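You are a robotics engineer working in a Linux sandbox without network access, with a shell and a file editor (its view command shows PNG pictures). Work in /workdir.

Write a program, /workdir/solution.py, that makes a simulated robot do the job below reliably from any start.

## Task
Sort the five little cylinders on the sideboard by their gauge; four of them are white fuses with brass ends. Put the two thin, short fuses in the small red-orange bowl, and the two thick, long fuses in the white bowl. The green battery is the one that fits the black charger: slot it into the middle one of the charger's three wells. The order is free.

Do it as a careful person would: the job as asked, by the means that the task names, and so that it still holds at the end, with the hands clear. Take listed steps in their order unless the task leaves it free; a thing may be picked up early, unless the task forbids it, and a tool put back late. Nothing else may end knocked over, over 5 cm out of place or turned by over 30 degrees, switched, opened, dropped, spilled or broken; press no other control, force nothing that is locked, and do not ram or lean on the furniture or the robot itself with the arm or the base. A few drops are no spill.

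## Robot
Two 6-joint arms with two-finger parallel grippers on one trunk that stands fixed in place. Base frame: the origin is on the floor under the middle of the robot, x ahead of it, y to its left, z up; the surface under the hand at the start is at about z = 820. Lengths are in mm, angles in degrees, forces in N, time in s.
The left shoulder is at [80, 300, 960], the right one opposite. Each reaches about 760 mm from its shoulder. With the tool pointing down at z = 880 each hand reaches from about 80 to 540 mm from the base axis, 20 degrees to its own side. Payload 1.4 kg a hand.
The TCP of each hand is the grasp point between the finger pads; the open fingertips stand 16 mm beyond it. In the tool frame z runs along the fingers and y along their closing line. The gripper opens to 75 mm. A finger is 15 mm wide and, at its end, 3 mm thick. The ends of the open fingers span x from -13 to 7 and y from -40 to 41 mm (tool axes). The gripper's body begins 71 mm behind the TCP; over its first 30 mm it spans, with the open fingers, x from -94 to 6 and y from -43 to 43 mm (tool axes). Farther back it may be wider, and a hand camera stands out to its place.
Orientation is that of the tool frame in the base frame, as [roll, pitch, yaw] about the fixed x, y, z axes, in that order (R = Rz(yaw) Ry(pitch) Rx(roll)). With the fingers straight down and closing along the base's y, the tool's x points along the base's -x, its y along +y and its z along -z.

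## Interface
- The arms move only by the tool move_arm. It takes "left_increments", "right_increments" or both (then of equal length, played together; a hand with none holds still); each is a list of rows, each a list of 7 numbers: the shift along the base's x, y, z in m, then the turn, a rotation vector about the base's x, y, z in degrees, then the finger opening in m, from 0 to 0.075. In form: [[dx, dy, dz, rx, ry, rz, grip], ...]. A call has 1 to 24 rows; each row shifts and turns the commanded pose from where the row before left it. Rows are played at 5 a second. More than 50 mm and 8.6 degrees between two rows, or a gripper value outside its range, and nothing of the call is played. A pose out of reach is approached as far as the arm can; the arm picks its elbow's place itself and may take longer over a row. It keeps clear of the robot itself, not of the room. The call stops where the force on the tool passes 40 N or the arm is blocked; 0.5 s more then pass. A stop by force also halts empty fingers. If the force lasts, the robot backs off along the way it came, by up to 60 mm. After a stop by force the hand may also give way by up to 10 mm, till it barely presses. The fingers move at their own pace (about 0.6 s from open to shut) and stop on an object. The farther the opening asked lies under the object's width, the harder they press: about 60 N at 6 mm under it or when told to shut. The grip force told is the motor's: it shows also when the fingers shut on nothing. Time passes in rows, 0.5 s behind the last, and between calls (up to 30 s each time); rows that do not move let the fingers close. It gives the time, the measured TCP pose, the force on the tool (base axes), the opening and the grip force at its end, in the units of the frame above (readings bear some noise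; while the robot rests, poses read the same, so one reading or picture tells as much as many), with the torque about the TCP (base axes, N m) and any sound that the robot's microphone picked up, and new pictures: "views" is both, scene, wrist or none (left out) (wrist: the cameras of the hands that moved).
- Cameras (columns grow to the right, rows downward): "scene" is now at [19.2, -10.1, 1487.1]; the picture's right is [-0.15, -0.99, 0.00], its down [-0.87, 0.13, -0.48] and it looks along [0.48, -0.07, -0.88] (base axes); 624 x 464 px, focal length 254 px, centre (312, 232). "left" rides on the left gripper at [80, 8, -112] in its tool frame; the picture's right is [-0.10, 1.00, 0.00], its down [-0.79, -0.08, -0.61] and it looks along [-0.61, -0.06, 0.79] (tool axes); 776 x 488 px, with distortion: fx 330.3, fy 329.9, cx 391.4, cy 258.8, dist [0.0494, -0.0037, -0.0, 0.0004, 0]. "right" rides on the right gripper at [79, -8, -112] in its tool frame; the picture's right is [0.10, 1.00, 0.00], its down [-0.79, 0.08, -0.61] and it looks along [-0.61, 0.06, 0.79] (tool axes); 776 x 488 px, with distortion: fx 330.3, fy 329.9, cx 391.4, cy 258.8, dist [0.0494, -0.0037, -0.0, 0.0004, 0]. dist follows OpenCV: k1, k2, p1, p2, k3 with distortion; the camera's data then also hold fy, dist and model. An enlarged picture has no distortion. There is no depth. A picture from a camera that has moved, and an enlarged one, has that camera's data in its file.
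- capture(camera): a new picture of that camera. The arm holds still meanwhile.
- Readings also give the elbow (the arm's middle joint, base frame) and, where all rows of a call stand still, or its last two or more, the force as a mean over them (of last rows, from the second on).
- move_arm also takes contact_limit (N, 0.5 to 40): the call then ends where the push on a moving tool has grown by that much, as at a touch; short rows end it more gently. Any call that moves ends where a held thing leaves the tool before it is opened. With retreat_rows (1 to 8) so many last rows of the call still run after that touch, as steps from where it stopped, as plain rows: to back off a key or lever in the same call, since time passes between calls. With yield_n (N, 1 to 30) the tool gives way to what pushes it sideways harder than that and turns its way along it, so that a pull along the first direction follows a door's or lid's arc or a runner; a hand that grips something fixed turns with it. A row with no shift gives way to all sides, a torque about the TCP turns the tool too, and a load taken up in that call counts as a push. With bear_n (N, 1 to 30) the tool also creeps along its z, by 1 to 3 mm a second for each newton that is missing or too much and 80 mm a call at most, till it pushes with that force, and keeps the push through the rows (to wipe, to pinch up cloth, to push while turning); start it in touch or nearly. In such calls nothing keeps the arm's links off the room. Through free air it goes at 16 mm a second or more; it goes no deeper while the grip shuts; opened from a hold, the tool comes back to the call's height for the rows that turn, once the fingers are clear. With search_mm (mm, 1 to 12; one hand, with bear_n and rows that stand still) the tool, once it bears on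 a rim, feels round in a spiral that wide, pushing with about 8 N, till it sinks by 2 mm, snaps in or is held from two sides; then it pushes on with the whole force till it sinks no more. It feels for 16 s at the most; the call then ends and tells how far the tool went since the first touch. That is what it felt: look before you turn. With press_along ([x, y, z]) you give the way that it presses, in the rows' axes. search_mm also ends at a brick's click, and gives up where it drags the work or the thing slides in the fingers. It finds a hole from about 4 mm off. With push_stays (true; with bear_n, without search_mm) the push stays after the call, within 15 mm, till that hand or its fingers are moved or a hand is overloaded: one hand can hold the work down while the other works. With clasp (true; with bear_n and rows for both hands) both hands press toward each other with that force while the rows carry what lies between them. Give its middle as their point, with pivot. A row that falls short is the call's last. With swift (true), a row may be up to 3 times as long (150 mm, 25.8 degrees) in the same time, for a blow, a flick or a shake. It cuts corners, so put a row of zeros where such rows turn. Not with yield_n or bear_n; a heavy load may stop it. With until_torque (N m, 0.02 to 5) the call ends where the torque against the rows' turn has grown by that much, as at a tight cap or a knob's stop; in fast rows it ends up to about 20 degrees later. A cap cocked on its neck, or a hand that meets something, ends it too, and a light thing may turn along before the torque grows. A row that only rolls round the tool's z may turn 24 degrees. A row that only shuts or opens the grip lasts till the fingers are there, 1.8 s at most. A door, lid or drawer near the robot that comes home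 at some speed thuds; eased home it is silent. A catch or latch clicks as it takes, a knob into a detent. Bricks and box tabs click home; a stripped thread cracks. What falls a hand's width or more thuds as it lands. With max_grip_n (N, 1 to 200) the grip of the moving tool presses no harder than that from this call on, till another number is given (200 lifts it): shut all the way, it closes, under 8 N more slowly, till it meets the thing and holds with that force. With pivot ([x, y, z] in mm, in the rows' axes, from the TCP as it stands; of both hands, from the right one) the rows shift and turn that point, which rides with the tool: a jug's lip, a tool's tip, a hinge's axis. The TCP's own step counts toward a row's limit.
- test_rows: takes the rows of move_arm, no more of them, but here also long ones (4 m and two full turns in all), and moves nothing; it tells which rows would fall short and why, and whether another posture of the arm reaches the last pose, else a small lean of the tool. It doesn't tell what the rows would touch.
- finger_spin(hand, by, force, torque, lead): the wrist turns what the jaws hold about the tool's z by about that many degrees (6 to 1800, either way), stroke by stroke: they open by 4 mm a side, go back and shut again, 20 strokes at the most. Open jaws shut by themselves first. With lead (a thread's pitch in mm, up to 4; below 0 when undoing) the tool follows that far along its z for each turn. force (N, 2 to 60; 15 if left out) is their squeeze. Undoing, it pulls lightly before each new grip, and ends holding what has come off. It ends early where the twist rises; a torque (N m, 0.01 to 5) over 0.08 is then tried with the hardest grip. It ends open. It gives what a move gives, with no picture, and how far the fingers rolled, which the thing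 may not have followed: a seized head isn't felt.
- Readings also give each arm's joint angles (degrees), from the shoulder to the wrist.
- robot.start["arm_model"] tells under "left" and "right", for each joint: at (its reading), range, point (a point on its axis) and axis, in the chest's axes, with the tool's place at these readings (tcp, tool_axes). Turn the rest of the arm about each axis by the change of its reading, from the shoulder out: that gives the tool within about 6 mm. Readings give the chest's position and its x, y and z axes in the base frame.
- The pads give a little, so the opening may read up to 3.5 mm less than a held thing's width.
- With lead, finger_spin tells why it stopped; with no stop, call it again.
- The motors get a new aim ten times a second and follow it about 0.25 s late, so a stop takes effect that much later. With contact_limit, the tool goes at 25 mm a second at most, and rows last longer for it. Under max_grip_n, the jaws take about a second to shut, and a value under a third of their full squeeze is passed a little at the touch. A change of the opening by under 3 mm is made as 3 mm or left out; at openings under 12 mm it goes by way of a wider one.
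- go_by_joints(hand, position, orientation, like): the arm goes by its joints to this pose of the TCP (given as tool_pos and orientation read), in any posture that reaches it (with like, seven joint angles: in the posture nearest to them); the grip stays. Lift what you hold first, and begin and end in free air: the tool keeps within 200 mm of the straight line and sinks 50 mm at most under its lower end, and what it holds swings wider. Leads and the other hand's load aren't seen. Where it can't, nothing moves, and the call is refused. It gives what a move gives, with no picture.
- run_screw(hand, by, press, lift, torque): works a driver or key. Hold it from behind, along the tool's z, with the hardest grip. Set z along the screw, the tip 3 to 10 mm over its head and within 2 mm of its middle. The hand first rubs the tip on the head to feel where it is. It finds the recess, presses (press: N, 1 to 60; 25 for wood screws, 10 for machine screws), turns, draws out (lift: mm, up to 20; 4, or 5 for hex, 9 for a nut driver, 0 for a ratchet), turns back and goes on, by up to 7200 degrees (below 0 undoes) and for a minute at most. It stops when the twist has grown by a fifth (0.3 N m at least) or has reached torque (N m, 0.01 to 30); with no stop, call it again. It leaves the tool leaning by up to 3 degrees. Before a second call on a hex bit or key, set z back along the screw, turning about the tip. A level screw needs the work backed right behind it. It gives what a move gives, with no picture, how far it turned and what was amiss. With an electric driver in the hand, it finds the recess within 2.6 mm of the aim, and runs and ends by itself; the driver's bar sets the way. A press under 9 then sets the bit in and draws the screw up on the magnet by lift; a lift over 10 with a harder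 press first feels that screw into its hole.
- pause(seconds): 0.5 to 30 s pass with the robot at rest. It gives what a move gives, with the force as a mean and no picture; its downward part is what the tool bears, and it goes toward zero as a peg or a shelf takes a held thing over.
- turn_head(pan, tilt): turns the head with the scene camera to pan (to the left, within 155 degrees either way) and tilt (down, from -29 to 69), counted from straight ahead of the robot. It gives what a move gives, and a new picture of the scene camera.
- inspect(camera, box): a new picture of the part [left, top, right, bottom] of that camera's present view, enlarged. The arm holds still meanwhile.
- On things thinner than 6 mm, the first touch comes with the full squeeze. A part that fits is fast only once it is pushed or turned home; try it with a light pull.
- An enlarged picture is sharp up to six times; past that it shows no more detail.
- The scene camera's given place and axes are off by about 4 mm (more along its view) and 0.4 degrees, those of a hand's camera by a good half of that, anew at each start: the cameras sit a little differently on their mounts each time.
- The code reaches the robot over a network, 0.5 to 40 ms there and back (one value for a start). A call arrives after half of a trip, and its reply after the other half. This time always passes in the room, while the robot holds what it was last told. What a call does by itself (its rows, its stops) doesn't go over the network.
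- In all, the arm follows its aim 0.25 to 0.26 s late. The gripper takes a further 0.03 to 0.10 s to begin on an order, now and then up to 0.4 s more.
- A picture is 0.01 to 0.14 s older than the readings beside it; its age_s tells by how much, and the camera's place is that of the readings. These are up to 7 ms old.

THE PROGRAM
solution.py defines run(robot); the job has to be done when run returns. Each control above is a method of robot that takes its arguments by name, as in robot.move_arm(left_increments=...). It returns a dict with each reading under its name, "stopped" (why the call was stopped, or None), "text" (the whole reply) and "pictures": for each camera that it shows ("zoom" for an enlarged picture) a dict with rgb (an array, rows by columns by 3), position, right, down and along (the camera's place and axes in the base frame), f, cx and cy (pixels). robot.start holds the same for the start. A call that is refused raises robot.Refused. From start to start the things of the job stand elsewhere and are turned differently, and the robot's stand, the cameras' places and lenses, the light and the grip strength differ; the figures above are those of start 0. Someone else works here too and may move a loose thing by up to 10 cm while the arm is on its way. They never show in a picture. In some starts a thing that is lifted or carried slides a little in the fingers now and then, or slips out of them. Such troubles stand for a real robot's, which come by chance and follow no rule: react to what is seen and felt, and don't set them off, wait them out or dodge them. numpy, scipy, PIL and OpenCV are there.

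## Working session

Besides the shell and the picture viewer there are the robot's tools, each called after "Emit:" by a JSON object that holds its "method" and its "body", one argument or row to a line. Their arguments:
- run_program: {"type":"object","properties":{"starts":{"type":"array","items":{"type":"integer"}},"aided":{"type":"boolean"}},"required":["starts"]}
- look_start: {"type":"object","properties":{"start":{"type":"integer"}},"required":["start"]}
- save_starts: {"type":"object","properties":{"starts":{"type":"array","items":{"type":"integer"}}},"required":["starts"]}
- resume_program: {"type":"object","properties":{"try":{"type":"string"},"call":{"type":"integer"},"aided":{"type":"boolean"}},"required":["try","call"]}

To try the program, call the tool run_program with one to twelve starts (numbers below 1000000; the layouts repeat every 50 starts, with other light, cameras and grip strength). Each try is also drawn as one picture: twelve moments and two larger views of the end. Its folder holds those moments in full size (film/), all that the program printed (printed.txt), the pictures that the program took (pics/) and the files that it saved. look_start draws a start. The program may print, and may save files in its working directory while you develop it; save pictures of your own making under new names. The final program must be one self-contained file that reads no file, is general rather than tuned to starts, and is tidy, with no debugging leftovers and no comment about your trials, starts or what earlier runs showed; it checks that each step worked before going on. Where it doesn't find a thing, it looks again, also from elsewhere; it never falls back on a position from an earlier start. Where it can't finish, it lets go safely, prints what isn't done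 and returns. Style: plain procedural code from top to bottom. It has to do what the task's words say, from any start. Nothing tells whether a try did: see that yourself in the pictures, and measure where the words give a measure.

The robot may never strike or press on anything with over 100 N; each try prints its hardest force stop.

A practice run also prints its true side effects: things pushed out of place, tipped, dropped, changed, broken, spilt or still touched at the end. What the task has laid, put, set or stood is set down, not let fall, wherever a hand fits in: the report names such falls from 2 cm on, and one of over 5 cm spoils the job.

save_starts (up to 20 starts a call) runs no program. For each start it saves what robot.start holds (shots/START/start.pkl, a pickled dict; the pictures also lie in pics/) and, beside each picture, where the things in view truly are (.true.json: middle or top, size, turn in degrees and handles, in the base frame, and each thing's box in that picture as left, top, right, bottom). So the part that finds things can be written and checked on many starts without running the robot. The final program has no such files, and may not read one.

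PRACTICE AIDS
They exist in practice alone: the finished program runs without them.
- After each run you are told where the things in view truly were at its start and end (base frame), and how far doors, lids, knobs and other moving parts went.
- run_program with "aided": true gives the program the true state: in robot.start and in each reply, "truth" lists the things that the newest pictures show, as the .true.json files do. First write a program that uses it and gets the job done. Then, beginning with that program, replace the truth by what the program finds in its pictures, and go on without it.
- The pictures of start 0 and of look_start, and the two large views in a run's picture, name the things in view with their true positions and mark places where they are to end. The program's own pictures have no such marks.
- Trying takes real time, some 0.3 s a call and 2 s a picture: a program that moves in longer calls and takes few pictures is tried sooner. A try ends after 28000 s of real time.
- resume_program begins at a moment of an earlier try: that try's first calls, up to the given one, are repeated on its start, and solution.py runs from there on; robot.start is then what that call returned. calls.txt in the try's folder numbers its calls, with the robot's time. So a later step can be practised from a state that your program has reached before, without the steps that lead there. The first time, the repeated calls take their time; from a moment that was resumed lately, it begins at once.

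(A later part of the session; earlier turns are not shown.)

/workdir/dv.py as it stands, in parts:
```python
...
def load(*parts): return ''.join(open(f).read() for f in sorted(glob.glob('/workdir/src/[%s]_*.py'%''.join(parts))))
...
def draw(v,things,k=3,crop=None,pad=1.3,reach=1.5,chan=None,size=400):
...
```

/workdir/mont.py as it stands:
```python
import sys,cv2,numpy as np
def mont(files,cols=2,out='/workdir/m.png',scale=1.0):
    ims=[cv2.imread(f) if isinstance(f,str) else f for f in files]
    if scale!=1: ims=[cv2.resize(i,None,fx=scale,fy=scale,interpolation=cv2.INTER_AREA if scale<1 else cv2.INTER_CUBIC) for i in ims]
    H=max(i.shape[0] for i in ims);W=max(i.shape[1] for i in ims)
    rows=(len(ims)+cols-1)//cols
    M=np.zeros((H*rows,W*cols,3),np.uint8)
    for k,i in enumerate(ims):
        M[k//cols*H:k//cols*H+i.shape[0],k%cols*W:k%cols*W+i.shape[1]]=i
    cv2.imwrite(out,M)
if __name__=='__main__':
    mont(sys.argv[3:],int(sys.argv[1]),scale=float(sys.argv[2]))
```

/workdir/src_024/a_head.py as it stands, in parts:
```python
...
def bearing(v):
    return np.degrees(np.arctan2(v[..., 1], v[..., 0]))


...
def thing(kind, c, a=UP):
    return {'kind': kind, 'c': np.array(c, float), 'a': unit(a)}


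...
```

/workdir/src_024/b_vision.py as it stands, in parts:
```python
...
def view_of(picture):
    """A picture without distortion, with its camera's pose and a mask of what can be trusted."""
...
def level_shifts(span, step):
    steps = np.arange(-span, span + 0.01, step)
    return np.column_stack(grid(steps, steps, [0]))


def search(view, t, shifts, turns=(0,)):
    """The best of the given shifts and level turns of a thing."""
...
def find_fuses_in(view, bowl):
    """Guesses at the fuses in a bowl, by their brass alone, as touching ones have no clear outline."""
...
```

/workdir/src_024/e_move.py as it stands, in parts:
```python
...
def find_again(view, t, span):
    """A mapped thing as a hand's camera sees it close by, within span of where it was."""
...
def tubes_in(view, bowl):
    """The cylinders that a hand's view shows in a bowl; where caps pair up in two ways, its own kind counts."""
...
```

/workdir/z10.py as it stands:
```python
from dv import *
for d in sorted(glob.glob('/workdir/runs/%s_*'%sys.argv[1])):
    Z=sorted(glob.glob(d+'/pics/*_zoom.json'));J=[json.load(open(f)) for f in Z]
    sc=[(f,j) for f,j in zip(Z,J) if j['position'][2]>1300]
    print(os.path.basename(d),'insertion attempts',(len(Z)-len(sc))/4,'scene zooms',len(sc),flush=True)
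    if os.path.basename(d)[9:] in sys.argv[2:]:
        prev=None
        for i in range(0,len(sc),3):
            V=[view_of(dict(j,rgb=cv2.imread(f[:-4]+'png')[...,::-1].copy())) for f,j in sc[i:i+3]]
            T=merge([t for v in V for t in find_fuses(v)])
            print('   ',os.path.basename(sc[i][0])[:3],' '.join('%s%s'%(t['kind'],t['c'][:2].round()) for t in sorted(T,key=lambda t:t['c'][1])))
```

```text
truly, at the start (base frame, mm): 30 A cartridge fuse middle [479.0, -83.0, 827.0], turned 137.0 degrees; salsa bowl middle [540.0, -343.0, 842.0], turned 37.0 degrees; 30 A cartridge fuse middle [494.0, -10.0, 827.0], turned 43.0 degrees; 60 A cartridge fuse middle [534.0, -163.0, 830.0], turned 81.0 degrees; soup bowl middle [498.0, 244.0, 852.0], turned 99.0 degrees; 60 A cartridge fuse middle [468.0, 72.0, 830.0], turned 87.0 degrees; rechargeable battery middle [573.0, -214.0, 845.0], turned -136.0 degrees; charger well 2 top [650.0, -80.0, 832.0], turned -90.0 degrees; key card middle [490.0, 430.0, 821.0], turned 102.0 degrees; games drawer middle [546.0, -190.0, 713.0], slid to 0.0 (shut 0.0, open 312.0); sideboard top drawer middle [537.0, 317.0, 652.0], slid to 0.0 (shut 0.0, open 312.0); vaporiser switch middle [624.0, 140.0, 832.0], slid to -0.0 (shut 0.0, open 8.0); charger switch middle [612.0, -100.0, 863.0], slid to 0.0 (shut 0.0, open 14.0); dynamo torch middle [697.0, 381.0, 840.0], turned -100.0 degrees; mosquito vaporiser middle [680.0, 140.0, 835.0], turned -90.0 degrees; battery charger middle [640.0, -80.0, 838.0], turned -90.0 degrees
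truly, at the end (base frame, mm): 30 A cartridge fuse middle [537.0, -350.0, 834.0], turned 86.0 degrees; salsa bowl middle [540.0, -343.0, 842.0], turned 37.0 degrees; 30 A cartridge fuse middle [542.0, -332.0, 834.0], turned 87.0 degrees; 60 A cartridge fuse middle [502.0, 256.0, 842.0], turned -103.0 degrees; soup bowl middle [498.0, 244.0, 852.0], turned 99.0 degrees; 60 A cartridge fuse middle [497.0, 236.0, 840.0], turned 84.0 degrees; rechargeable battery middle [650.0, -80.0, 857.0], turned -125.0 degrees; charger well 2 top [650.0, -80.0, 832.0], turned -90.0 degrees; key card middle [490.0, 430.0, 821.0], turned 102.0 degrees; safe key 1 middle [509.0, -676.0, 970.0], slid to -0.0 (shut 0.0, open 2.0); safe key 4 middle [509.0, -676.0, 938.0], slid to -0.0 (shut 0.0, open 2.0); safe key 7 middle [509.0, -676.0, 906.0], slid to -0.0 (shut 0.0, open 2.0); safe key C middle [509.0, -676.0, 874.0], slid to -0.0 (shut 0.0, open 2.0); safe key 5 middle [509.0, -710.0, 938.0], slid to -0.0 (shut 0.0, open 2.0); safe key 8 middle [509.0, -710.0, 906.0], slid to -0.0 (shut 0.0, open 2.0); safe key 0 middle [509.0, -710.0, 874.0], slid to -0.0 (shut 0.0, open 2.0)
truly, parts that move: games drawer slides from 0 (shut) to 312 (open) mm: 0 at the start, 0 to 0 on the way, 0 at the end; sideboard top drawer slides from 0 (shut) to 312 (open) mm: 0 at the start, 0 to 0 on the way, 0 at the end; vaporiser switch slides from 0 (shut) to 8 (open) mm: -0 at the start, -0 to -0 on the way, -0 at the end; charger switch slides from 0 (shut) to 14 (open) mm: 0 at the start, 0 to 0 on the way, 0 at the end; safe door turns from 0 (shut) to 100 (open) degrees: 0 at the start, 0 to 0 on the way, 0 at the end; torch switch slides from 0 (shut) to 14 (open) mm: 0 at the start, 0 to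 0 on the way, 0 at the end; safe key 1 slides from 0 (shut) to 2 (open) mm: -0 at the start, -0 to -0 on the way, -0 at the end; safe key 4 slides from 0 (shut) to 2 (open) mm: -0 at the start, -0 to -0 on the way, -0 at the end
Setback: the thick fuse is not where it was.
Done: both thin fuses in the red bowl.
Done: both thick fuses in the white bowl.
Done: the battery in the charger's middle well.

start 235: the program ran to its end; ended at 862 s after 465 calls; force stops 0; side effects: none; picture: runs/026_start235/film.png
truly, at the start (base frame, mm): 30 A cartridge fuse middle [546.0, -20.0, 827.0], turned 40.0 degrees; salsa bowl middle [573.0, -221.0, 842.0], turned -91.0 degrees; 30 A cartridge fuse middle [464.0, 62.0, 827.0], turned -163.0 degrees; 60 A cartridge fuse middle [564.0, -92.0, 830.0], turned 91.0 degrees; soup bowl middle [538.0, 270.0, 852.0], turned 14.0 degrees; 60 A cartridge fuse middle [423.0, 220.0, 830.0], turned -160.0 degrees; rechargeable battery middle [506.0, -88.0, 845.0], turned -88.0 degrees; charger well 2 top [650.0, 20.0, 832.0], turned -90.0 degrees; key card middle [490.0, 530.0, 821.0], turned 102.0 degrees; mosquito vaporiser middle [680.0, 240.0, 835.0], turned -90.0 degrees; sideboard top drawer middle [537.0, 417.0, 652.0], slid to 0.0 (shut 0.0, open 312.0); games drawer middle [546.0, -90.0, 713.0], slid to 0.0 (shut 0.0, open 312.0); torch switch middle [656.0, 488.0, 866.0], slid to 0.0 (shut 0.0, open 14.0); router middle [730.0, -280.0, 905.0], turned -90.0 degrees; router switch middle [727.0, -330.0, 869.0], slid to 14.0 (shut 0.0, open 14.0); dynamo torch middle [697.0, 481.0, 840.0], turned -100.0 degrees
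truly, at the end (base frame, mm): 30 A cartridge fuse middle [576.0, -233.0, 834.0], turned -76.0 degrees; salsa bowl middle [573.0, -221.0, 842.0], turned -91.0 degrees; 30 A cartridge fuse middle [570.0, -213.0, 834.0], turned -77.0 degrees; 60 A cartridge fuse middle [540.0, 288.0, 844.0], turned 79.0 degrees; soup bowl middle [538.0, 270.0, 852.0], turned 14.0 degrees; 60 A cartridge fuse middle [537.0, 264.0, 840.0], turned -95.0 degrees; rechargeable battery middle [649.0, 21.0, 857.0], turned -72.0 degrees; charger well 2 top [650.0, 20.0, 832.0], turned -90.0 degrees; key card middle [490.0, 530.0, 821.0], turned 102.0 degrees; safe key 1 middle [509.0, -576.0, 970.0], slid to -0.0 (shut 0.0, open 2.0); safe key 4 middle [509.0, -576.0, 938.0], slid to -0.0 (shut 0.0, open 2.0); safe key 7 middle [509.0, -576.0, 906.0], slid to -0.0 (shut 0.0, open 2.0); safe key 2 middle [509.0, -610.0, 970.0], slid to -0.0 (shut 0.0, open 2.0); safe key C middle [509.0, -576.0, 874.0], slid to -0.0 (shut 0.0, open 2.0); safe key 5 middle [509.0, -610.0, 938.0], slid to -0.0 (shut 0.0, open 2.0); safe key 8 middle [509.0, -610.0, 906.0], slid to -0.0 (shut 0.0, open 2.0)
truly, parts that move: sideboard top drawer slides from 0 (shut) to 312 (open) mm: 0 at the start, 0 to 0 on the way, 0 at the end; games drawer slides from 0 (shut) to 312 (open) mm: 0 at the start, 0 to 0 on the way, 0 at the end; torch switch slides from 0 (shut) to 14 (open) mm: 0 at the start, 0 to 0 on the way, 0 at the end; router switch slides from 0 (shut) to 14 (open) mm: 14 at the start, 14 to 14 on the way, 14 at the end; charger switch slides from 0 (shut) to 14 (open) mm: 0 at the start, 0 to 0 on the way, -0 at the end; safe door turns from 0 (shut) to 100 (open) degrees: 0 at the start, 0 to 0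 on the way, 0 at the end; bedding drawer slides from 0 (shut) to 312 (open) mm: 0 at the start, 0 to 0 on the way, 0 at the end; vaporiser switch slides from 0 (shut) to 8 (open) mm: -0 at the start, -0 to -0 on the way, -0 at the end
Setback: the thin fuse is not where it was.
Setback: the fingers do not get down to the thin fuse.
Setback: the thick fuse is not in the fingers.
Setback: the thick fuse is not where it was.
Not done: both thin fuses in the red bowl.
Done: both thick fuses in the white bowl.
Done: the battery in the charger's middle well.

start 236: the program ran to its end; ended at 452 s after 272 calls; force stops 0; side effects: none; picture: runs/026_start236/film.png
truly, at the start (base frame, mm): 30 A cartridge fuse middle [472.0, -222.0, 827.0], turned 94.0 degrees; salsa bowl middle [620.0, -280.0, 842.0], turned -109.0 degrees; 30 A cartridge fuse middle [597.0, -159.0, 827.0], turned -55.0 degrees; 60 A cartridge fuse middle [599.0, -102.0, 830.0], turned 85.0 degrees; soup bowl middle [567.0, 190.0, 852.0], turned -70.0 degrees; 60 A cartridge fuse middle [492.0, 72.0, 830.0], turned 94.0 degrees; rechargeable battery middle [538.0, -70.0, 845.0], turned -120.0 degrees; charger well 2 top [700.0, -80.0, 832.0], turned -90.0 degrees; key card middle [540.0, 430.0, 821.0], turned 102.0 degrees; games drawer middle [596.0, -190.0, 713.0], slid to 0.0 (shut 0.0, open 312.0); sideboard top drawer middle [587.0, 317.0, 652.0], slid to 0.0 (shut 0.0, open 312.0); vaporiser switch middle [674.0, 140.0, 832.0], slid to -0.0 (shut 0.0, open 8.0); charger switch middle [662.0, -100.0, 863.0], slid to 0.0 (shut 0.0, open 14.0); dynamo torch middle [747.0, 381.0, 840.0], turned -100.0 degrees; battery charger middle [690.0, -80.0, 838.0], turned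 -90.0 degrees; mosquito vaporiser middle [730.0, 140.0, 835.0], turned -90.0 degrees
truly, at the end (base frame, mm): 30 A cartridge fuse middle [619.0, -268.0, 834.0], turned 93.0 degrees; salsa bowl middle [620.0, -280.0, 842.0], turned -109.0 degrees; 30 A cartridge fuse middle [621.0, -293.0, 834.0], turned -88.0 degrees; 60 A cartridge fuse middle [536.0, 217.0, 843.0], turned 81.0 degrees; soup bowl middle [540.0, 233.0, 852.0], turned -71.0 degrees; 60 A cartridge fuse middle [539.0, 237.0, 839.0], turned 83.0 degrees; rechargeable battery middle [700.0, -80.0, 857.0], turned -127.0 degrees; charger well 2 top [700.0, -80.0, 832.0], turned -90.0 degrees; key card middle [540.0, 430.0, 821.0], turned 102.0 degrees; safe key 1 middle [559.0, -676.0, 970.0], slid to -0.0 (shut 0.0, open 2.0); safe key 4 middle [559.0, -676.0, 938.0], slid to -0.0 (shut 0.0, open 2.0); safe key 7 middle [559.0, -676.0, 906.0], slid to -0.0 (shut 0.0, open 2.0); safe key C middle [559.0, -676.0, 874.0], slid to -0.0 (shut 0.0, open 2.0)
truly, parts that move: games drawer slides from 0 (shut) to 312 (open) mm: 0 at the start, 0 to 0 on the way, 0 at the end; sideboard top drawer slides from 0 (shut) to 312 (open) mm: 0 at the start, 0 to 0 on the way, 0 at the end; vaporiser switch slides from 0 (shut) to 8 (open) mm: -0 at the start, -0 to -0 on the way, -0 at the end; charger switch slides from 0 (shut) to 14 (open) mm: 0 at the start, 0 to 0 on the way, 0 at the end; safe key 1 slides from 0 (shut) to 2 (open) mm: -0 at the start, -0 to -0 on the way, -0 at the end; safe key 4 slides from 0 (shut) to 2 (open) mm: -0 at the start, -0 to -0 on the way, -0 at the end; torch crank turns from 0 (shut) to 360 (open) degrees: -0 at the start, -0 to -0 on the way, -0 at the end; safe key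 7 slides from 0 (shut) to 2 (open) mm: -0 at the start, -0 to -0 on the way, -0 at the end
Done: both thin fuses in the red bowl.
Done: both thick fuses in the white bowl.
Done: the battery in the charger's middle well.

start 238: the program ran to its end; ended at 390 s after 232 calls; force stops 0; side effects: none; picture: runs/026_start238/film.png
truly, at the start (base frame, mm): 30 A cartridge fuse middle [562.0, -185.0, 827.0], turned 133.0 degrees; salsa bowl middle [471.0, -395.0, 842.0], turned 1.0 degrees; 30 A cartridge fuse middle [425.0, 78.0, 827.0], turned 18.0 degrees; 60 A cartridge fuse middle [554.0, -76.0, 830.0], turned -154.0 degrees; soup bowl middle [479.0, 261.0, 852.0], turned 142.0 degrees; 60 A cartridge fuse middle [546.0, 20.0, 830.0], turned 127.0 degrees; rechargeable battery middle [421.0, -216.0, 845.0], turned -138.0 degrees; charger well 2 top [650.0, -80.0, 832.0], turned -90.0 degrees; games drawer middle [546.0, -190.0, 713.0], slid to 0.0 (shut 0.0, open 312.0); charger switch middle [612.0, -100.0, 863.0], slid to 0.0 (shut 0.0, open 14.0); battery charger middle [640.0, -80.0, 838.0], turned -90.0 degrees; sideboard top drawer middle [537.0, 317.0, 652.0], slid to 0.0 (shut 0.0, open 312.0); router middle [730.0, -380.0, 905.0], turned -90.0 degrees; router switch middle [727.0, -430.0, 869.0], slid to 14.0 (shut 0.0, open 14.0); vaporiser switch middle [624.0, 140.0, 832.0], slid to -0.0 (shut 0.0, open 8.0); dynamo torch middle [697.0, 381.0, 840.0], turned -100.0 degrees
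truly, at the end (base frame, mm): 30 A cartridge fuse middle [467.0, -403.0, 834.0], turned 77.0 degrees; salsa bowl middle [471.0, -395.0, 842.0], turned 1.0 degrees; 30 A cartridge fuse middle [469.0, -387.0, 834.0], turned -103.0 degrees; 60 A cartridge fuse middle [477.0, 282.0, 844.0], turned -95.0 degrees; soup bowl middle [478.0, 263.0, 852.0], turned 144.0 degrees; 60 A cartridge fuse middle [479.0, 262.0, 839.0], turned 85.0 degrees; rechargeable battery middle [650.0, -80.0, 857.0], turned -70.0 degrees; charger well 2 top [650.0, -80.0, 832.0], turned -90.0 degrees; key card middle [490.0, 430.0, 821.0], turned 102.0 degrees; safe key 4 middle [509.0, -676.0, 938.0], slid to -0.0 (shut 0.0, open 2.0); safe key 7 middle [509.0, -676.0, 906.0], slid to -0.0 (shut 0.0, open 2.0); safe key C middle [509.0, -676.0, 874.0], slid to -0.0 (shut 0.0, open 2.0); safe key 0 middle [509.0, -710.0, 874.0], slid to -0.0 (shut 0.0, open 2.0)
truly, parts that move: games drawer slides from 0 (shut) to 312 (open) mm: 0 at the start, 0 to 0 on the way, 0 at the end; charger switch slides from 0 (shut) to 14 (open) mm: 0 at the start, 0 to 0 on the way, 0 at the end; sideboard top drawer slides from 0 (shut) to 312 (open) mm: 0 at the start, 0 to 0 on the way, 0 at the end; router switch slides from 0 (shut) to 14 (open) mm: 14 at the start, 14 to 14 on the way, 14 at the end; vaporiser switch slides from 0 (shut) to 8 (open) mm: -0 at the start, -0 to -0 on the way, -0 at the end; torch switch slides from 0 (shut) to 14 (open) mm: 0 at the start, 0 to 0 on the way, 0 at the end; safe key 1 slides from 0 (shut) to 2 (open) mm: -0 at the start, -0 to -0 on the way, -0 at the end; safe key 4 slides from 0 (shut) to 2 (open) mm: -0 at the start, -0 to -0 on the way, -0 at the end
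Done: both thin fuses in the red bowl.
Done: both thick fuses in the white bowl.
Done: the battery in the charger's middle well.

start 239: the program ran to its end; ended at 503 s after 252 calls; force stops 0; side effects: none; picture: runs/026_start239/film.png
truly, at the start (base frame, mm): 30 A cartridge fuse middle [600.0, -115.0, 827.0], turned 11.0 degrees; salsa bowl middle [555.0, -320.0, 842.0], turned -141.0 degrees; 30 A cartridge fuse middle [543.0, 55.0, 827.0], turned -7.0 degrees; 60 A cartridge fuse middle [630.0, -207.0, 830.0], turned 91.0 degrees; soup bowl middle [554.0, 270.0, 852.0], turned 146.0 degrees; 60 A cartridge fuse middle [481.0, 122.0, 830.0], turned 110.0 degrees; rechargeable battery middle [606.0, -23.0, 845.0], turned -55.0 degrees; charger well 2 top [700.0, -30.0, 832.0], turned -90.0 degrees; key card middle [540.0, 480.0, 821.0], turned 102.0 degrees; vaporiser switch middle [674.0, 190.0, 832.0], slid to -0.0 (shut 0.0, open 8.0); games drawer middle [596.0, -140.0, 713.0], slid to 0.0 (shut 0.0, open 312.0); sideboard top drawer middle [587.0, 367.0, 652.0], slid to 0.0 (shut 0.0, open 312.0); mosquito vaporiser middle [730.0, 190.0, 835.0], turned -90.0 degrees; charger switch middle [662.0, -50.0, 863.0], slid to 0.0 (shut 0.0, open 14.0); router middle [780.0, -330.0, 905.0], turned -90.0 degrees; dynamo torch middle [747.0, 431.0, 840.0], turned -100.0 degrees
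truly, at the end (base frame, mm): 30 A cartridge fuse middle [554.0, -323.0, 834.0], turned -96.0 degrees; salsa bowl middle [555.0, -320.0, 842.0], turned -141.0 degrees; 30 A cartridge fuse middle [556.0, -307.0, 834.0], turned 87.0 degrees; 60 A cartridge fuse middle [558.0, 286.0, 843.0], turned 57.0 degrees; soup bowl middle [554.0, 270.0, 852.0], turned 146.0 degrees; 60 A cartridge fuse middle [550.0, 266.0, 840.0], turned 57.0 degrees; rechargeable battery middle [698.0, -30.0, 857.0], turned -58.0 degrees; charger well 2 top [700.0, -30.0, 832.0], turned -90.0 degrees; key card middle [540.0, 480.0, 821.0], turned 102.0 degrees; safe key 1 middle [559.0, -626.0, 970.0], slid to -0.0 (shut 0.0, open 2.0); safe key 4 middle [559.0, -626.0, 938.0], slid to -0.0 (shut 0.0, open 2.0); safe key 7 middle [559.0, -626.0, 906.0], slid to -0.0 (shut 0.0, open 2.0); safe key C middle [559.0, -626.0, 874.0], slid to -0.0 (shut 0.0, open 2.0); safe key 2 middle [559.0, -660.0, 970.0], slid to -0.0 (shut 0.0, open 2.0); safe key 5 middle [559.0, -660.0, 938.0], slid to -0.0 (shut 0.0, open 2.0); safe key 8 middle [559.0, -660.0, 906.0], slid to -0.0 (shut 0.0, open 2.0)
truly, parts that move: vaporiser switch slides from 0 (shut) to 8 (open) mm: -0 at the start, -0 to -0 on the way, -0 at the end; games drawer slides from 0 (shut) to 312 (open) mm: 0 at the start, 0 to 0 on the way, 0 at the end; sideboard top drawer slides from 0 (shut) to 312 (open) mm: 0 at the start, 0 to 0 on the way, 0 at the end; charger switch slides from 0 (shut) to 14 (open) mm: 0 at the start, 0 to 0 on the way, 0 at the end; router switch slides from 0 (shut) to 14 (open) mm: 14 at the start, 14 to 14 on the way, 14 at the end; safe door turns from 0 (shut) to 100 (open) degrees: 0 at the start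, 0 to 0 on the way, 0 at the end; bedding drawer slides from 0 (shut) to 312 (open) mm: 0 at the start, 0 to 0 on the way, 0 at the end; safe key 1 slides from 0 (shut) to 2 (open) mm: -0 at the start, -0 to -0 on the way, -0 at the end
Setback: the thick fuse is not where it was.
Done: both thin fuses in the red bowl.
Done: both thick fuses in the white bowl.
Done: the battery in the charger's middle well.

start 241: the program ran to its end; ended at 428 s after 251 calls; force stops 0; side effects: none; picture: runs/026_start241/film.png
truly, at the start (base frame, mm): 30 A cartridge fuse middle [482.0, -137.0, 827.0], turned -102.0 degrees; salsa bowl middle [544.0, -310.0, 842.0], turned -42.0 degrees; 30 A cartridge fuse middle [536.0, -23.0, 827.0], turned 172.0 degrees; 60 A cartridge fuse middle [568.0, -152.0, 830.0], turned 63.0 degrees; soup bowl middle [497.0, 275.0, 852.0], turned -119.0 degrees; 60 A cartridge fuse middle [454.0, 137.0, 830.0], turned -91.0 degrees; rechargeable battery middle [577.0, -49.0, 845.0], turned 172.0 degrees; charger well 2 top [650.0, -30.0, 832.0], turned -90.0 degrees; key card middle [490.0, 480.0, 821.0], turned 102.0 degrees; games drawer middle [546.0, -140.0, 713.0], slid to 0.0 (shut 0.0, open 312.0); sideboard top drawer middle [537.0, 367.0, 652.0], slid to 0.0 (shut 0.0, open 312.0); mosquito vaporiser middle [680.0, 190.0, 835.0], turned -90.0 degrees; router middle [730.0, -330.0, 905.0], turned -90.0 degrees; charger switch middle [612.0, -50.0, 863.0], slid to 0.0 (shut 0.0, open 14.0); battery charger middle [640.0, -30.0, 838.0], turned -90.0 degrees; mosquito vaporiser cord middle [793.0, 200.0, 884.0]
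truly, at the end (base frame, mm): 30 A cartridge fuse middle [544.0, -320.0, 834.0], turned -91.0 degrees; salsa bowl middle [544.0, -310.0, 842.0], turned -41.0 degrees; 30 A cartridge fuse middle [544.0, -298.0, 834.0], turned 88.0 degrees; 60 A cartridge fuse middle [494.0, 259.0, 843.0], turned 87.0 degrees; soup bowl middle [497.0, 275.0, 852.0], turned -119.0 degrees; 60 A cartridge fuse middle [498.0, 280.0, 840.0], turned -91.0 degrees; rechargeable battery middle [650.0, -30.0, 857.0], turned -174.0 degrees; charger well 2 top [650.0, -30.0, 832.0], turned -90.0 degrees; key card middle [490.0, 480.0, 821.0], turned 102.0 degrees; safe key 1 middle [509.0, -626.0, 970.0], slid to -0.0 (shut 0.0, open 2.0); safe key 4 middle [509.0, -626.0, 938.0], slid to -0.0 (shut 0.0, open 2.0); safe key 7 middle [509.0, -626.0, 906.0], slid to -0.0 (shut 0.0, open 2.0); safe key C middle [509.0, -626.0, 874.0], slid to -0.0 (shut 0.0, open 2.0); safe key 2 middle [509.0, -660.0, 970.0], slid to -0.0 (shut 0.0, open 2.0); safe key 5 middle [509.0, -660.0, 938.0], slid to -0.0 (shut 0.0, open 2.0); safe key 8 middle [509.0, -660.0, 906.0], slid to -0.0 (shut 0.0, open 2.0)
truly, parts that move: games drawer slides from 0 (shut) to 312 (open) mm: 0 at the start, 0 to 0 on the way, 0 at the end; sideboard top drawer slides from 0 (shut) to 312 (open) mm: 0 at the start, 0 to 0 on the way, 0 at the end; charger switch slides from 0 (shut) to 14 (open) mm: 0 at the start, 0 to 0 on the way, -0 at the end; safe door turns from 0 (shut) to 100 (open) degrees: 0 at the start, 0 to 0 on the way, 0 at the end; bedding drawer slides from 0 (shut) to 312 (open) mm: 0 at the start, 0 to 0 on the way, 0 at the end; torch switch slides from 0 (shut) to 14 (open) mm: 0 at the start, 0 to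 0 on the way, 0 at the end; vaporiser switch slides from 0 (shut) to 8 (open) mm: -0 at the start, -0 to -0 on the way, -0 at the end; safe key 1 slides from 0 (shut) to 2 (open) mm: -0 at the start, -0 to -0 on the way, -0 at the end
Done: both thin fuses in the red bowl.
Done: both thick fuses in the white bowl.
Done: the battery in the charger's middle well.

start 242: the program ran to its end; ended at 436 s after 261 calls; force stops 0; side effects: none; picture: runs/026_start242/film.png
truly, at the start (base frame, mm): 30 A cartridge fuse middle [429.0, -260.0, 827.0], turned -45.0 degrees; salsa bowl middle [491.0, -404.0, 842.0], turned 75.0 degrees; 30 A cartridge fuse middle [538.0, -25.0, 827.0], turned -73.0 degrees; 60 A cartridge fuse middle [562.0, -274.0, 830.0], turned -29.0 degrees; soup bowl middle [505.0, 272.0, 852.0], turned 147.0 degrees; 60 A cartridge fuse middle [431.0, -40.0, 830.0], turned -85.0 degrees; rechargeable battery middle [514.0, -174.0, 845.0], turned -152.0 degrees; charger well 2 top [650.0, -80.0, 832.0], turned -90.0 degrees; key card middle [490.0, 430.0, 821.0], turned 102.0 degrees; games drawer middle [546.0, -190.0, 713.0], slid to 0.0 (shut 0.0, open 312.0); sideboard top drawer middle [537.0, 317.0, 652.0], slid to 0.0 (shut 0.0, open 312.0); vaporiser switch middle [624.0, 140.0, 832.0], slid to -0.0 (shut 0.0, open 8.0); charger switch middle [612.0, -100.0, 863.0], slid to 0.0 (shut 0.0, open 14.0); dynamo torch middle [697.0, 381.0, 840.0], turned -100.0 degrees; mosquito vaporiser middle [680.0, 140.0, 835.0], turned -90.0 degrees; battery charger middle [640.0, -80.0, 838.0], turned -90.0 degrees
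truly, at the end (base frame, mm): 30 A cartridge fuse middle [488.0, -414.0, 834.0], turned -106.0 degrees; salsa bowl middle [491.0, -404.0, 842.0], turned 75.0 degrees; 30 A cartridge fuse middle [493.0, -390.0, 834.0], turned -99.0 degrees; 60 A cartridge fuse middle [503.0, 256.0, 843.0], turned -92.0 degrees; soup bowl middle [505.0, 272.0, 852.0], turned 146.0 degrees; 60 A cartridge fuse middle [507.0, 278.0, 840.0], turned -92.0 degrees; rechargeable battery middle [651.0, -79.0, 857.0], turned -147.0 degrees; charger well 2 top [650.0, -80.0, 832.0], turned -90.0 degrees; key card middle [490.0, 430.0, 821.0], turned 102.0 degrees; safe key 1 middle [509.0, -676.0, 970.0], slid to -0.0 (shut 0.0, open 2.0); safe key 4 middle [509.0, -676.0, 938.0], slid to -0.0 (shut 0.0, open 2.0); safe key 7 middle [509.0, -676.0, 906.0], slid to -0.0 (shut 0.0, open 2.0); safe key C middle [509.0, -676.0, 874.0], slid to -0.0 (shut 0.0, open 2.0); safe key 5 middle [509.0, -710.0, 938.0], slid to -0.0 (shut 0.0, open 2.0); safe key 8 middle [509.0, -710.0, 906.0], slid to -0.0 (shut 0.0, open 2.0); safe key 0 middle [509.0, -710.0, 874.0], slid to -0.0 (shut 0.0, open 2.0)
truly, parts that move: games drawer slides from 0 (shut) to 312 (open) mm: 0 at the start, 0 to 0 on the way, 0 at the end; sideboard top drawer slides from 0 (shut) to 312 (open) mm: 0 at the start, 0 to 0 on the way, 0 at the end; vaporiser switch slides from 0 (shut) to 8 (open) mm: -0 at the start, -0 to -0 on the way, -0 at the end; charger switch slides from 0 (shut) to 14 (open) mm: 0 at the start, 0 to 0 on the way, 0 at the end; torch switch slides from 0 (shut) to 14 (open) mm: 0 at the start, 0 to 0 on the way, 0 at the end; safe key 1 slides from 0 (shut) to 2 (open) mm: -0 at the start, -0 to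 -0 on the way, -0 at the end; safe key 4 slides from 0 (shut) to 2 (open) mm: -0 at the start, -0 to -0 on the way, -0 at the end; torch crank turns from 0 (shut) to 360 (open) degrees: -0 at the start, -0 to -0 on the way, -0 at the end
Done: both thin fuses in the red bowl.
Done: both thick fuses in the white bowl.
Done: the battery in the charger's middle well.

start 245: the program ran to its end; ended at 390 s after 236 calls; force stops 0; side effects: none; picture: runs/026_start245/film.png
truly, at the start (base frame, mm): 30 A cartridge fuse middle [561.0, -55.0, 827.0], turned 86.0 degrees; salsa bowl middle [504.0, -240.0, 842.0], turned -139.0 degrees; 30 A cartridge fuse middle [483.0, -46.0, 827.0], turned 2.0 degrees; 60 A cartridge fuse middle [512.0, -101.0, 830.0], turned -80.0 degrees; soup bowl middle [499.0, 255.0, 852.0], turned -6.0 degrees; 60 A cartridge fuse middle [442.0, 132.0, 830.0], turned -114.0 degrees; rechargeable battery middle [433.0, -42.0, 845.0], turned -18.0 degrees; charger well 2 top [650.0, 20.0, 832.0], turned -90.0 degrees; key card middle [490.0, 530.0, 821.0], turned 102.0 degrees; mosquito vaporiser middle [680.0, 240.0, 835.0], turned -90.0 degrees; sideboard top drawer middle [537.0, 417.0, 652.0], slid to 0.0 (shut 0.0, open 312.0); games drawer middle [546.0, -90.0, 713.0], slid to 0.0 (shut 0.0, open 312.0); torch switch middle [656.0, 488.0, 866.0], slid to 0.0 (shut 0.0, open 14.0); router middle [730.0, -280.0, 905.0], turned -90.0 degrees; dynamo torch middle [697.0, 481.0, 840.0], turned -100.0 degrees; safe door middle [520.0, -640.0, 942.0], turned to 0.0 degrees (shut 0.0, open 100.0)
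truly, at the end (base frame, mm): 30 A cartridge fuse middle [501.0, -231.0, 834.0], turned 100.0 degrees; salsa bowl middle [504.0, -240.0, 842.0], turned -139.0 degrees; 30 A cartridge fuse middle [505.0, -253.0, 834.0], turned -83.0 degrees; 60 A cartridge fuse middle [486.0, 338.0, 845.0], turned -95.0 degrees; soup bowl middle [489.0, 319.0, 852.0], turned -6.0 degrees; 60 A cartridge fuse middle [490.0, 315.0, 840.0], turned -89.0 degrees; rechargeable battery middle [651.0, 22.0, 857.0], turned -2.0 degrees; charger well 2 top [650.0, 20.0, 832.0], turned -90.0 degrees; key card middle [490.0, 530.0, 821.0], turned 102.0 degrees; safe key 1 middle [509.0, -576.0, 970.0], slid to -0.0 (shut 0.0, open 2.0); safe key 4 middle [509.0, -576.0, 938.0], slid to -0.0 (shut 0.0, open 2.0); safe key 7 middle [509.0, -576.0, 906.0], slid to -0.0 (shut 0.0, open 2.0); safe key 2 middle [509.0, -610.0, 970.0], slid to -0.0 (shut 0.0, open 2.0); safe key C middle [509.0, -576.0, 874.0], slid to -0.0 (shut 0.0, open 2.0); safe key 5 middle [509.0, -610.0, 938.0], slid to -0.0 (shut 0.0, open 2.0); safe key 8 middle [509.0, -610.0, 906.0], slid to -0.0 (shut 0.0, open 2.0)
truly, parts that move: sideboard top drawer slides from 0 (shut) to 312 (open) mm: 0 at the start, 0 to 0 on the way, 0 at the end; games drawer slides from 0 (shut) to 312 (open) mm: 0 at the start, 0 to 0 on the way, 0 at the end; torch switch slides from 0 (shut) to 14 (open) mm: 0 at the start, 0 to 0 on the way, 0 at the end; safe door turns from 0 (shut) to 100 (open) degrees: 0 at the start, 0 to 0 on the way, 0 at the end; charger switch slides from 0 (shut) to 14 (open) mm: 0 at the start, 0 to 0 on the way, 0 at the end; bedding drawer slides from 0 (shut) to 312 (open) mm: 0 at the start, 0 to 0 on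 the way, 0 at the end; vaporiser switch slides from 0 (shut) to 8 (open) mm: -0 at the start, -0 to -0 on the way, -0 at the end; safe key 1 slides from 0 (shut) to 2 (open) mm: -0 at the start, -0 to -0 on the way, -0 at the end
Done: both thin fuses in the red bowl.
Done: both thick fuses in the white bowl.
Done: the battery in the charger's middle well.

start 247: the program ran to its end; ended at 526 s after 287 calls; force stops 0; side effects: none; picture: runs/026_start247/film.png
truly, at the start (base frame, mm): 30 A cartridge fuse middle [588.0, -61.0, 827.0], turned 26.0 degrees; salsa bowl middle [602.0, -398.0, 842.0], turned -45.0 degrees; 30 A cartridge fuse middle [489.0, -41.0, 827.0], turned 8.0 degrees; 60 A cartridge fuse middle [547.0, -258.0, 830.0], turned -155.0 degrees; soup bowl middle [498.0, 217.0, 852.0], turned 5.0 degrees; 60 A cartridge fuse middle [610.0, 115.0, 830.0], turned 22.0 degrees; rechargeable battery middle [609.0, -6.0, 845.0], turned 30.0 degrees; charger well 2 top [700.0, -30.0, 832.0], turned -90.0 degrees; key card middle [540.0, 480.0, 821.0], turned 102.0 degrees; sideboard top drawer middle [587.0, 367.0, 652.0], slid to 0.0 (shut 0.0, open 312.0); games drawer middle [596.0, -140.0, 713.0], slid to 0.0 (shut 0.0, open 312.0); mosquito vaporiser middle [730.0, 190.0, 835.0], turned -90.0 degrees; charger switch middle [662.0, -50.0, 863.0], slid to 0.0 (shut 0.0, open 14.0); router middle [780.0, -330.0, 905.0], turned -90.0 degrees; dynamo torch middle [747.0, 431.0, 840.0], turned -100.0 degrees; router switch middle [777.0, -380.0, 869.0], slid to 14.0 (shut 0.0, open 14.0)
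truly, at the end (base frame, mm): 30 A cartridge fuse middle [605.0, -386.0, 834.0], turned 82.0 degrees; salsa bowl middle [602.0, -398.0, 842.0], turned -45.0 degrees; 30 A cartridge fuse middle [601.0, -408.0, 834.0], turned -95.0 degrees; 60 A cartridge fuse middle [497.0, 234.0, 843.0], turned -100.0 degrees; soup bowl middle [499.0, 219.0, 852.0], turned 9.0 degrees; 60 A cartridge fuse middle [499.0, 213.0, 839.0], turned 82.0 degrees; rechargeable battery middle [699.0, -31.0, 857.0], turned 26.0 degrees; charger well 2 top [700.0, -30.0, 832.0], turned -90.0 degrees; key card middle [540.0, 480.0, 821.0], turned 102.0 degrees; safe key 1 middle [559.0, -626.0, 970.0], slid to -0.0 (shut 0.0, open 2.0); safe key 4 middle [559.0, -626.0, 938.0], slid to -0.0 (shut 0.0, open 2.0); safe key 7 middle [559.0, -626.0, 906.0], slid to -0.0 (shut 0.0, open 2.0); safe key C middle [559.0, -626.0, 874.0], slid to -0.0 (shut 0.0, open 2.0); safe key 2 middle [559.0, -660.0, 970.0], slid to -0.0 (shut 0.0, open 2.0); safe key 5 middle [559.0, -660.0, 938.0], slid to -0.0 (shut 0.0, open 2.0); safe key 8 middle [559.0, -660.0, 906.0], slid to -0.0 (shut 0.0, open 2.0)
truly, parts that move: sideboard top drawer slides from 0 (shut) to 312 (open) mm: 0 at the start, 0 to 0 on the way, 0 at the end; games drawer slides from 0 (shut) to 312 (open) mm: 0 at the start, 0 to 0 on the way, 0 at the end; charger switch slides from 0 (shut) to 14 (open) mm: 0 at the start, 0 to 0 on the way, 0 at the end; router switch slides from 0 (shut) to 14 (open) mm: 14 at the start, 14 to 14 on the way, 14 at the end; safe door turns from 0 (shut) to 100 (open) degrees: 0 at the start, 0 to 0 on the way, 0 at the end; bedding drawer slides from 0 (shut) to 312 (open) mm: 0 at the start, 0 to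 0 on the way, 0 at the end; vaporiser switch slides from 0 (shut) to 8 (open) mm: -0 at the start, -0 to -0 on the way, -0 at the end; safe key 1 slides from 0 (shut) to 2 (open) mm: -0 at the start, -0 to -0 on the way, -0 at the end
Done: both thin fuses in the red bowl.
Done: both thick fuses in the white bowl.
Done: the battery in the charger's middle well.
```

View /workdir/runs/026_start235/film.png

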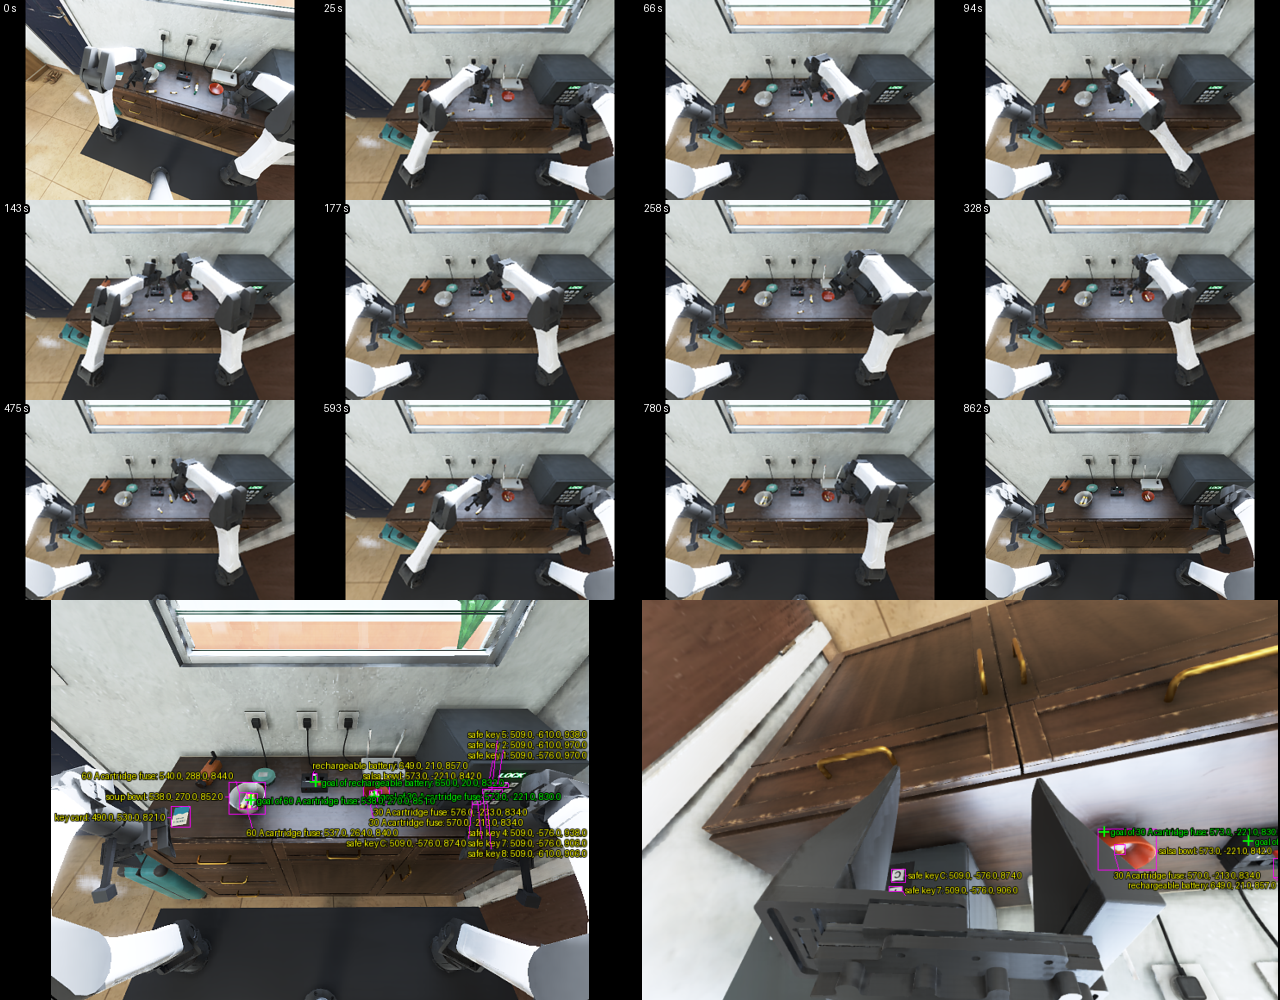

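```bash
cd /workdir && python3 z10.py 026 235 231 233 239 | cut -c1-150; python3 - <<'E'
import glob,json,os
print(' '.join('%s(%d,%d,%d)'%(os.path.basename(f)[:5],*json.load(open(f))['position']) for f in sorted(glob.glob('/workdir/runs/026_start235/pics/*.json')) if 'zoom' not in f and int(os.path.basename(f)[:3])>110))
E
```

```text
026_start230 insertion attempts 1.0 scene zooms 21
026_start231 insertion attempts 1.0 scene zooms 24
    007 thick[ 631. -284.] thin[ 552. -219.] thin[476. -81.] thick[538. -51.]
    113 thick[ 631. -284.] thin[ 552. -219.] thin[476. -81.] thick[538. -51.]
    149 thick[ 631. -284.] thin[476. -81.] thick[539. -51.]
    164 thick[ 631. -284.] thick[539. -51.] thin[505. -33.]
    198 thick[ 631. -284.] thick[539. -51.]
    235 thick[ 631. -284.] thick[479. 223.]
    269 thin[ 500. -380.] thick[465.  -0.] thick[479. 223.]
    302 thin[ 500. -380.] thick[481. 215.]
026_start232 insertion attempts 1.0 scene zooms 18
026_start233 insertion attempts 1.0 scene zooms 24
    007 thick[ 541. -158.] thin[485. -78.] thin[500.  -5.] thick[473.  77.]
    121 thick[ 541. -158.] thin[485. -78.] thin[500.  -4.] thick[473.  77.]
    156 thick[ 541. -158.] thin[485. -78.] thin[500.  -5.] thick[509. 252.]
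    193 thick[ 541. -158.] thin[500.  -5.] thick[509. 252.]
    226 thin[ 549. -348.] thin[ 554. -330.] thick[ 541. -158.] thick[509. 252.]
    238 thin[ 549. -348.] thin[ 553. -330.] thick[548. -82.] thick[509. 252.]
    272 thin[ 549. -348.] thin[ 554. -330.] thick[467.  -2.] thick[509. 252.]
    307 thin[ 549. -348.] thin[ 553. -330.] thick[514. 255.]
026_start235 insertion attempts 1.0 scene zooms 72
    007 thick[559. -93.] thin[542. -20.] thin[458.  63.] thick[416. 223.]
    119 thick[561. -93.] thin[542. -20.] thin[458.  63.] thick[416. 223.]
    158 thick[561. -93.] thin[542. -19.] thin[458.  63.]
    172 thick[561. -93.] thin[542. -20.] thin[439.  -5.]
    211 thick[561. -93.] thin[542. -20.]
    231 thick[561. -93.] thin[537. -23.]
    256 thick[563. -89.] thin[537. -23.]
    295 thick[563. -89.] thin[453.  -2.]
    329 thin[ 578. -237.] thin[ 572. -218.] thick[563. -90.]
    361 thin[ 578. -237.] thin[ 572. -218.] thick[450.   2.]
    395 thin[ 578. -237.] thin[ 572. -218.] thick[540. 272.] thick[546. 298.]
    398 thin[ 578. -237.] thin[ 572. -218.] thick[540. 272.] thick[546. 298.]
    401 thin[ 578. -237.] thin[ 572. -217.] thick[546. 298.]
    404 thick[540. 272.] thick[546. 298.]
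    407 thin[ 578. -237.] thin[ 572. -217.] thick[546. 298.]
    439 thin[ 578. -237.] thin[ 572. -218.] thick[540. 272.] thick[546. 298.]
    442 thin[ 578. -237.] thin[ 572. -218.] thick[546. 298.]
    445 thin[ 578. -237.] thin[ 572. -217.] thick[545. 298.]
    448 thin[ 578. -237.] thick[539. 272.] thick[546. 298.]
    451 thin[ 578. -237.] thin[ 572. -218.] thick[540. 272.] thick[546. 298.]
    479 thin[ 578. -237.] thin[ 572. -218.] thick[540. 272.] thick[546. 298.]
    482 thin[ 578. -237.] thin[ 572. -218.] thick[546. 298.]
    485 thin[ 578. -237.] thin[ 572. -217.] thick[540. 272.] thick[546. 298.]
    488 thin[ 578. -237.] thin[ 572. -217.] thick[540. 272.]
026_start236 insertion attempts 1.0 scene zooms 21
026_start238 insertion attempts 1.0 scene zooms 18
026_start239 insertion attempts 1.0 scene zooms 24
    007 thick[ 618. -209.] thin[ 589. -118.] thin[535.  51.] thick[475. 117.]
    113 thick[ 618. -209.] thin[ 589. -118.] thin[535.  51.] thick[475. 117.]
    145 thick[ 618. -209.] thin[ 589. -117.] thin[535.  51.] thick[552. 264.]
    180 thick[ 618. -209.] thin[ 589. -118.] thick[552. 264.]
    193 thick[ 697. -171.] thin[ 589. -118.] thick[552. 263.]
    227 thin[ 589. -117.] thick[506.  -5.] thick[552. 264.]
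    257 thin[ 589. -118.] thick[562. 284.]
    288 thick[562. 284.]
026_start241 insertion attempts 1.0 scene zooms 21
026_start242 insertion attempts 1.0 scene zooms 21
026_start245 insertion attempts 1.0 scene zooms 18
026_start247 insertion attempts 1.0 scene zooms 24
124_l(393,316,1022) 127_l(392,312,978) 143_l(444,276,1018) 156_l(391,280,1058) 164_r(508,-61,981) 167_r(509,-43,919) 178_r(481,-98,1007) 181_r(482,-94,967) 195_r(461,-248,1006) 209_r(421,-256,1047) 217_r(433,48,1013) 220_r(453,58,946) 237_r(447,-106,999) 240_r(455,-98,941) 262_l(450,84,983) 265_l(467,71,937) 279_l(359,-70,966) 301_r(377,-71,1005) 304_r(377,-66,962) 314_r(464,-249,1004) 327_r(423,-257,1045) 335_l(359,-94,933) 338_l(431,-100,883) 349_l(350,89,924) 366_l(369,73,1023) 369_l(382,62,976) 381_l(446,285,1024) 392_l(392,281,1058) 410_r(420,-255,1054) 413_l(394,283,1062) 415_l(364,299,1056) 417_l(436,297,1063) 420_l(348,167,1056) 422_l(406,185,1060) 426_r(365,-160,1052) 428_r(439,-179,1057) 430_r(370,-310,1046) 435_l(366,-23,983) 453_r(419,-257,1054) 457_l(394,282,1062) 459_l(362,298,1057) 461_l(435,296,1061) 463_l(347,166,1057) 465_l(404,182,1063) 468_r(364,-161,1051) 470_r(438,-177,1057) 473_r(369,-310,1046) 475_r(420,-311,1054) 492_r(418,-256,1051) 495_l(393,283,1063) 497_l(362,299,1058) 500_l(436,297,1061) 502_l(347,167,1057) 504_l(406,183,1060) 507_r(363,-159,1053) 509_r(438,-178,1056) 511_r(369,-308,1047) 513_r(419,-311,1056)
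```

```bash
cd /workdir && cat > z11.py <<'E'
from dv import *
d='runs/026_start235/pics/'
ims=[]
for n in ('209','327','410','453','492'):
    v=view_of(dict(json.load(open(d+n+'_right.json')),rgb=cv2.imread(d+n+'_right.png')[...,::-1].copy()))
    b=find_again(v,search(v,thing('red',[573,-221,820]),level_shifts(45,3)),12)
    T=tubes_in(v,b);G=find_fuses_in(v,b)
    print(n,b['c'],round(b['score'],2),[(t['kind'],t['c']-b['c'],int(bearing(t['a'])),round(float(t['score']),2)) for t in T],len(G))
    ims.append(np.vstack([draw(v,T,crop=b,reach=0,size=250,pad=1.1),draw(v,[],crop=b,chan='brass',size=250,pad=1.1)]))
cv2.imwrite('m.png',np.hstack(ims))
E
python3 z11.py
```

```text
209 [ 587.3 -207.9  820.3] 0.82 [] 0
327 [ 587.2 -206.6  820.4] 0.8 [] 0
410 [ 587.2 -206.7  820.2] 0.83 [] 0
453 [ 587.8 -206.8  820.3] 0.82 [] 0
492 [ 587.3 -206.6  820.2] 0.82 [('thin', array([  3., -12.,  14.]), 18, 1.01)] 1
```

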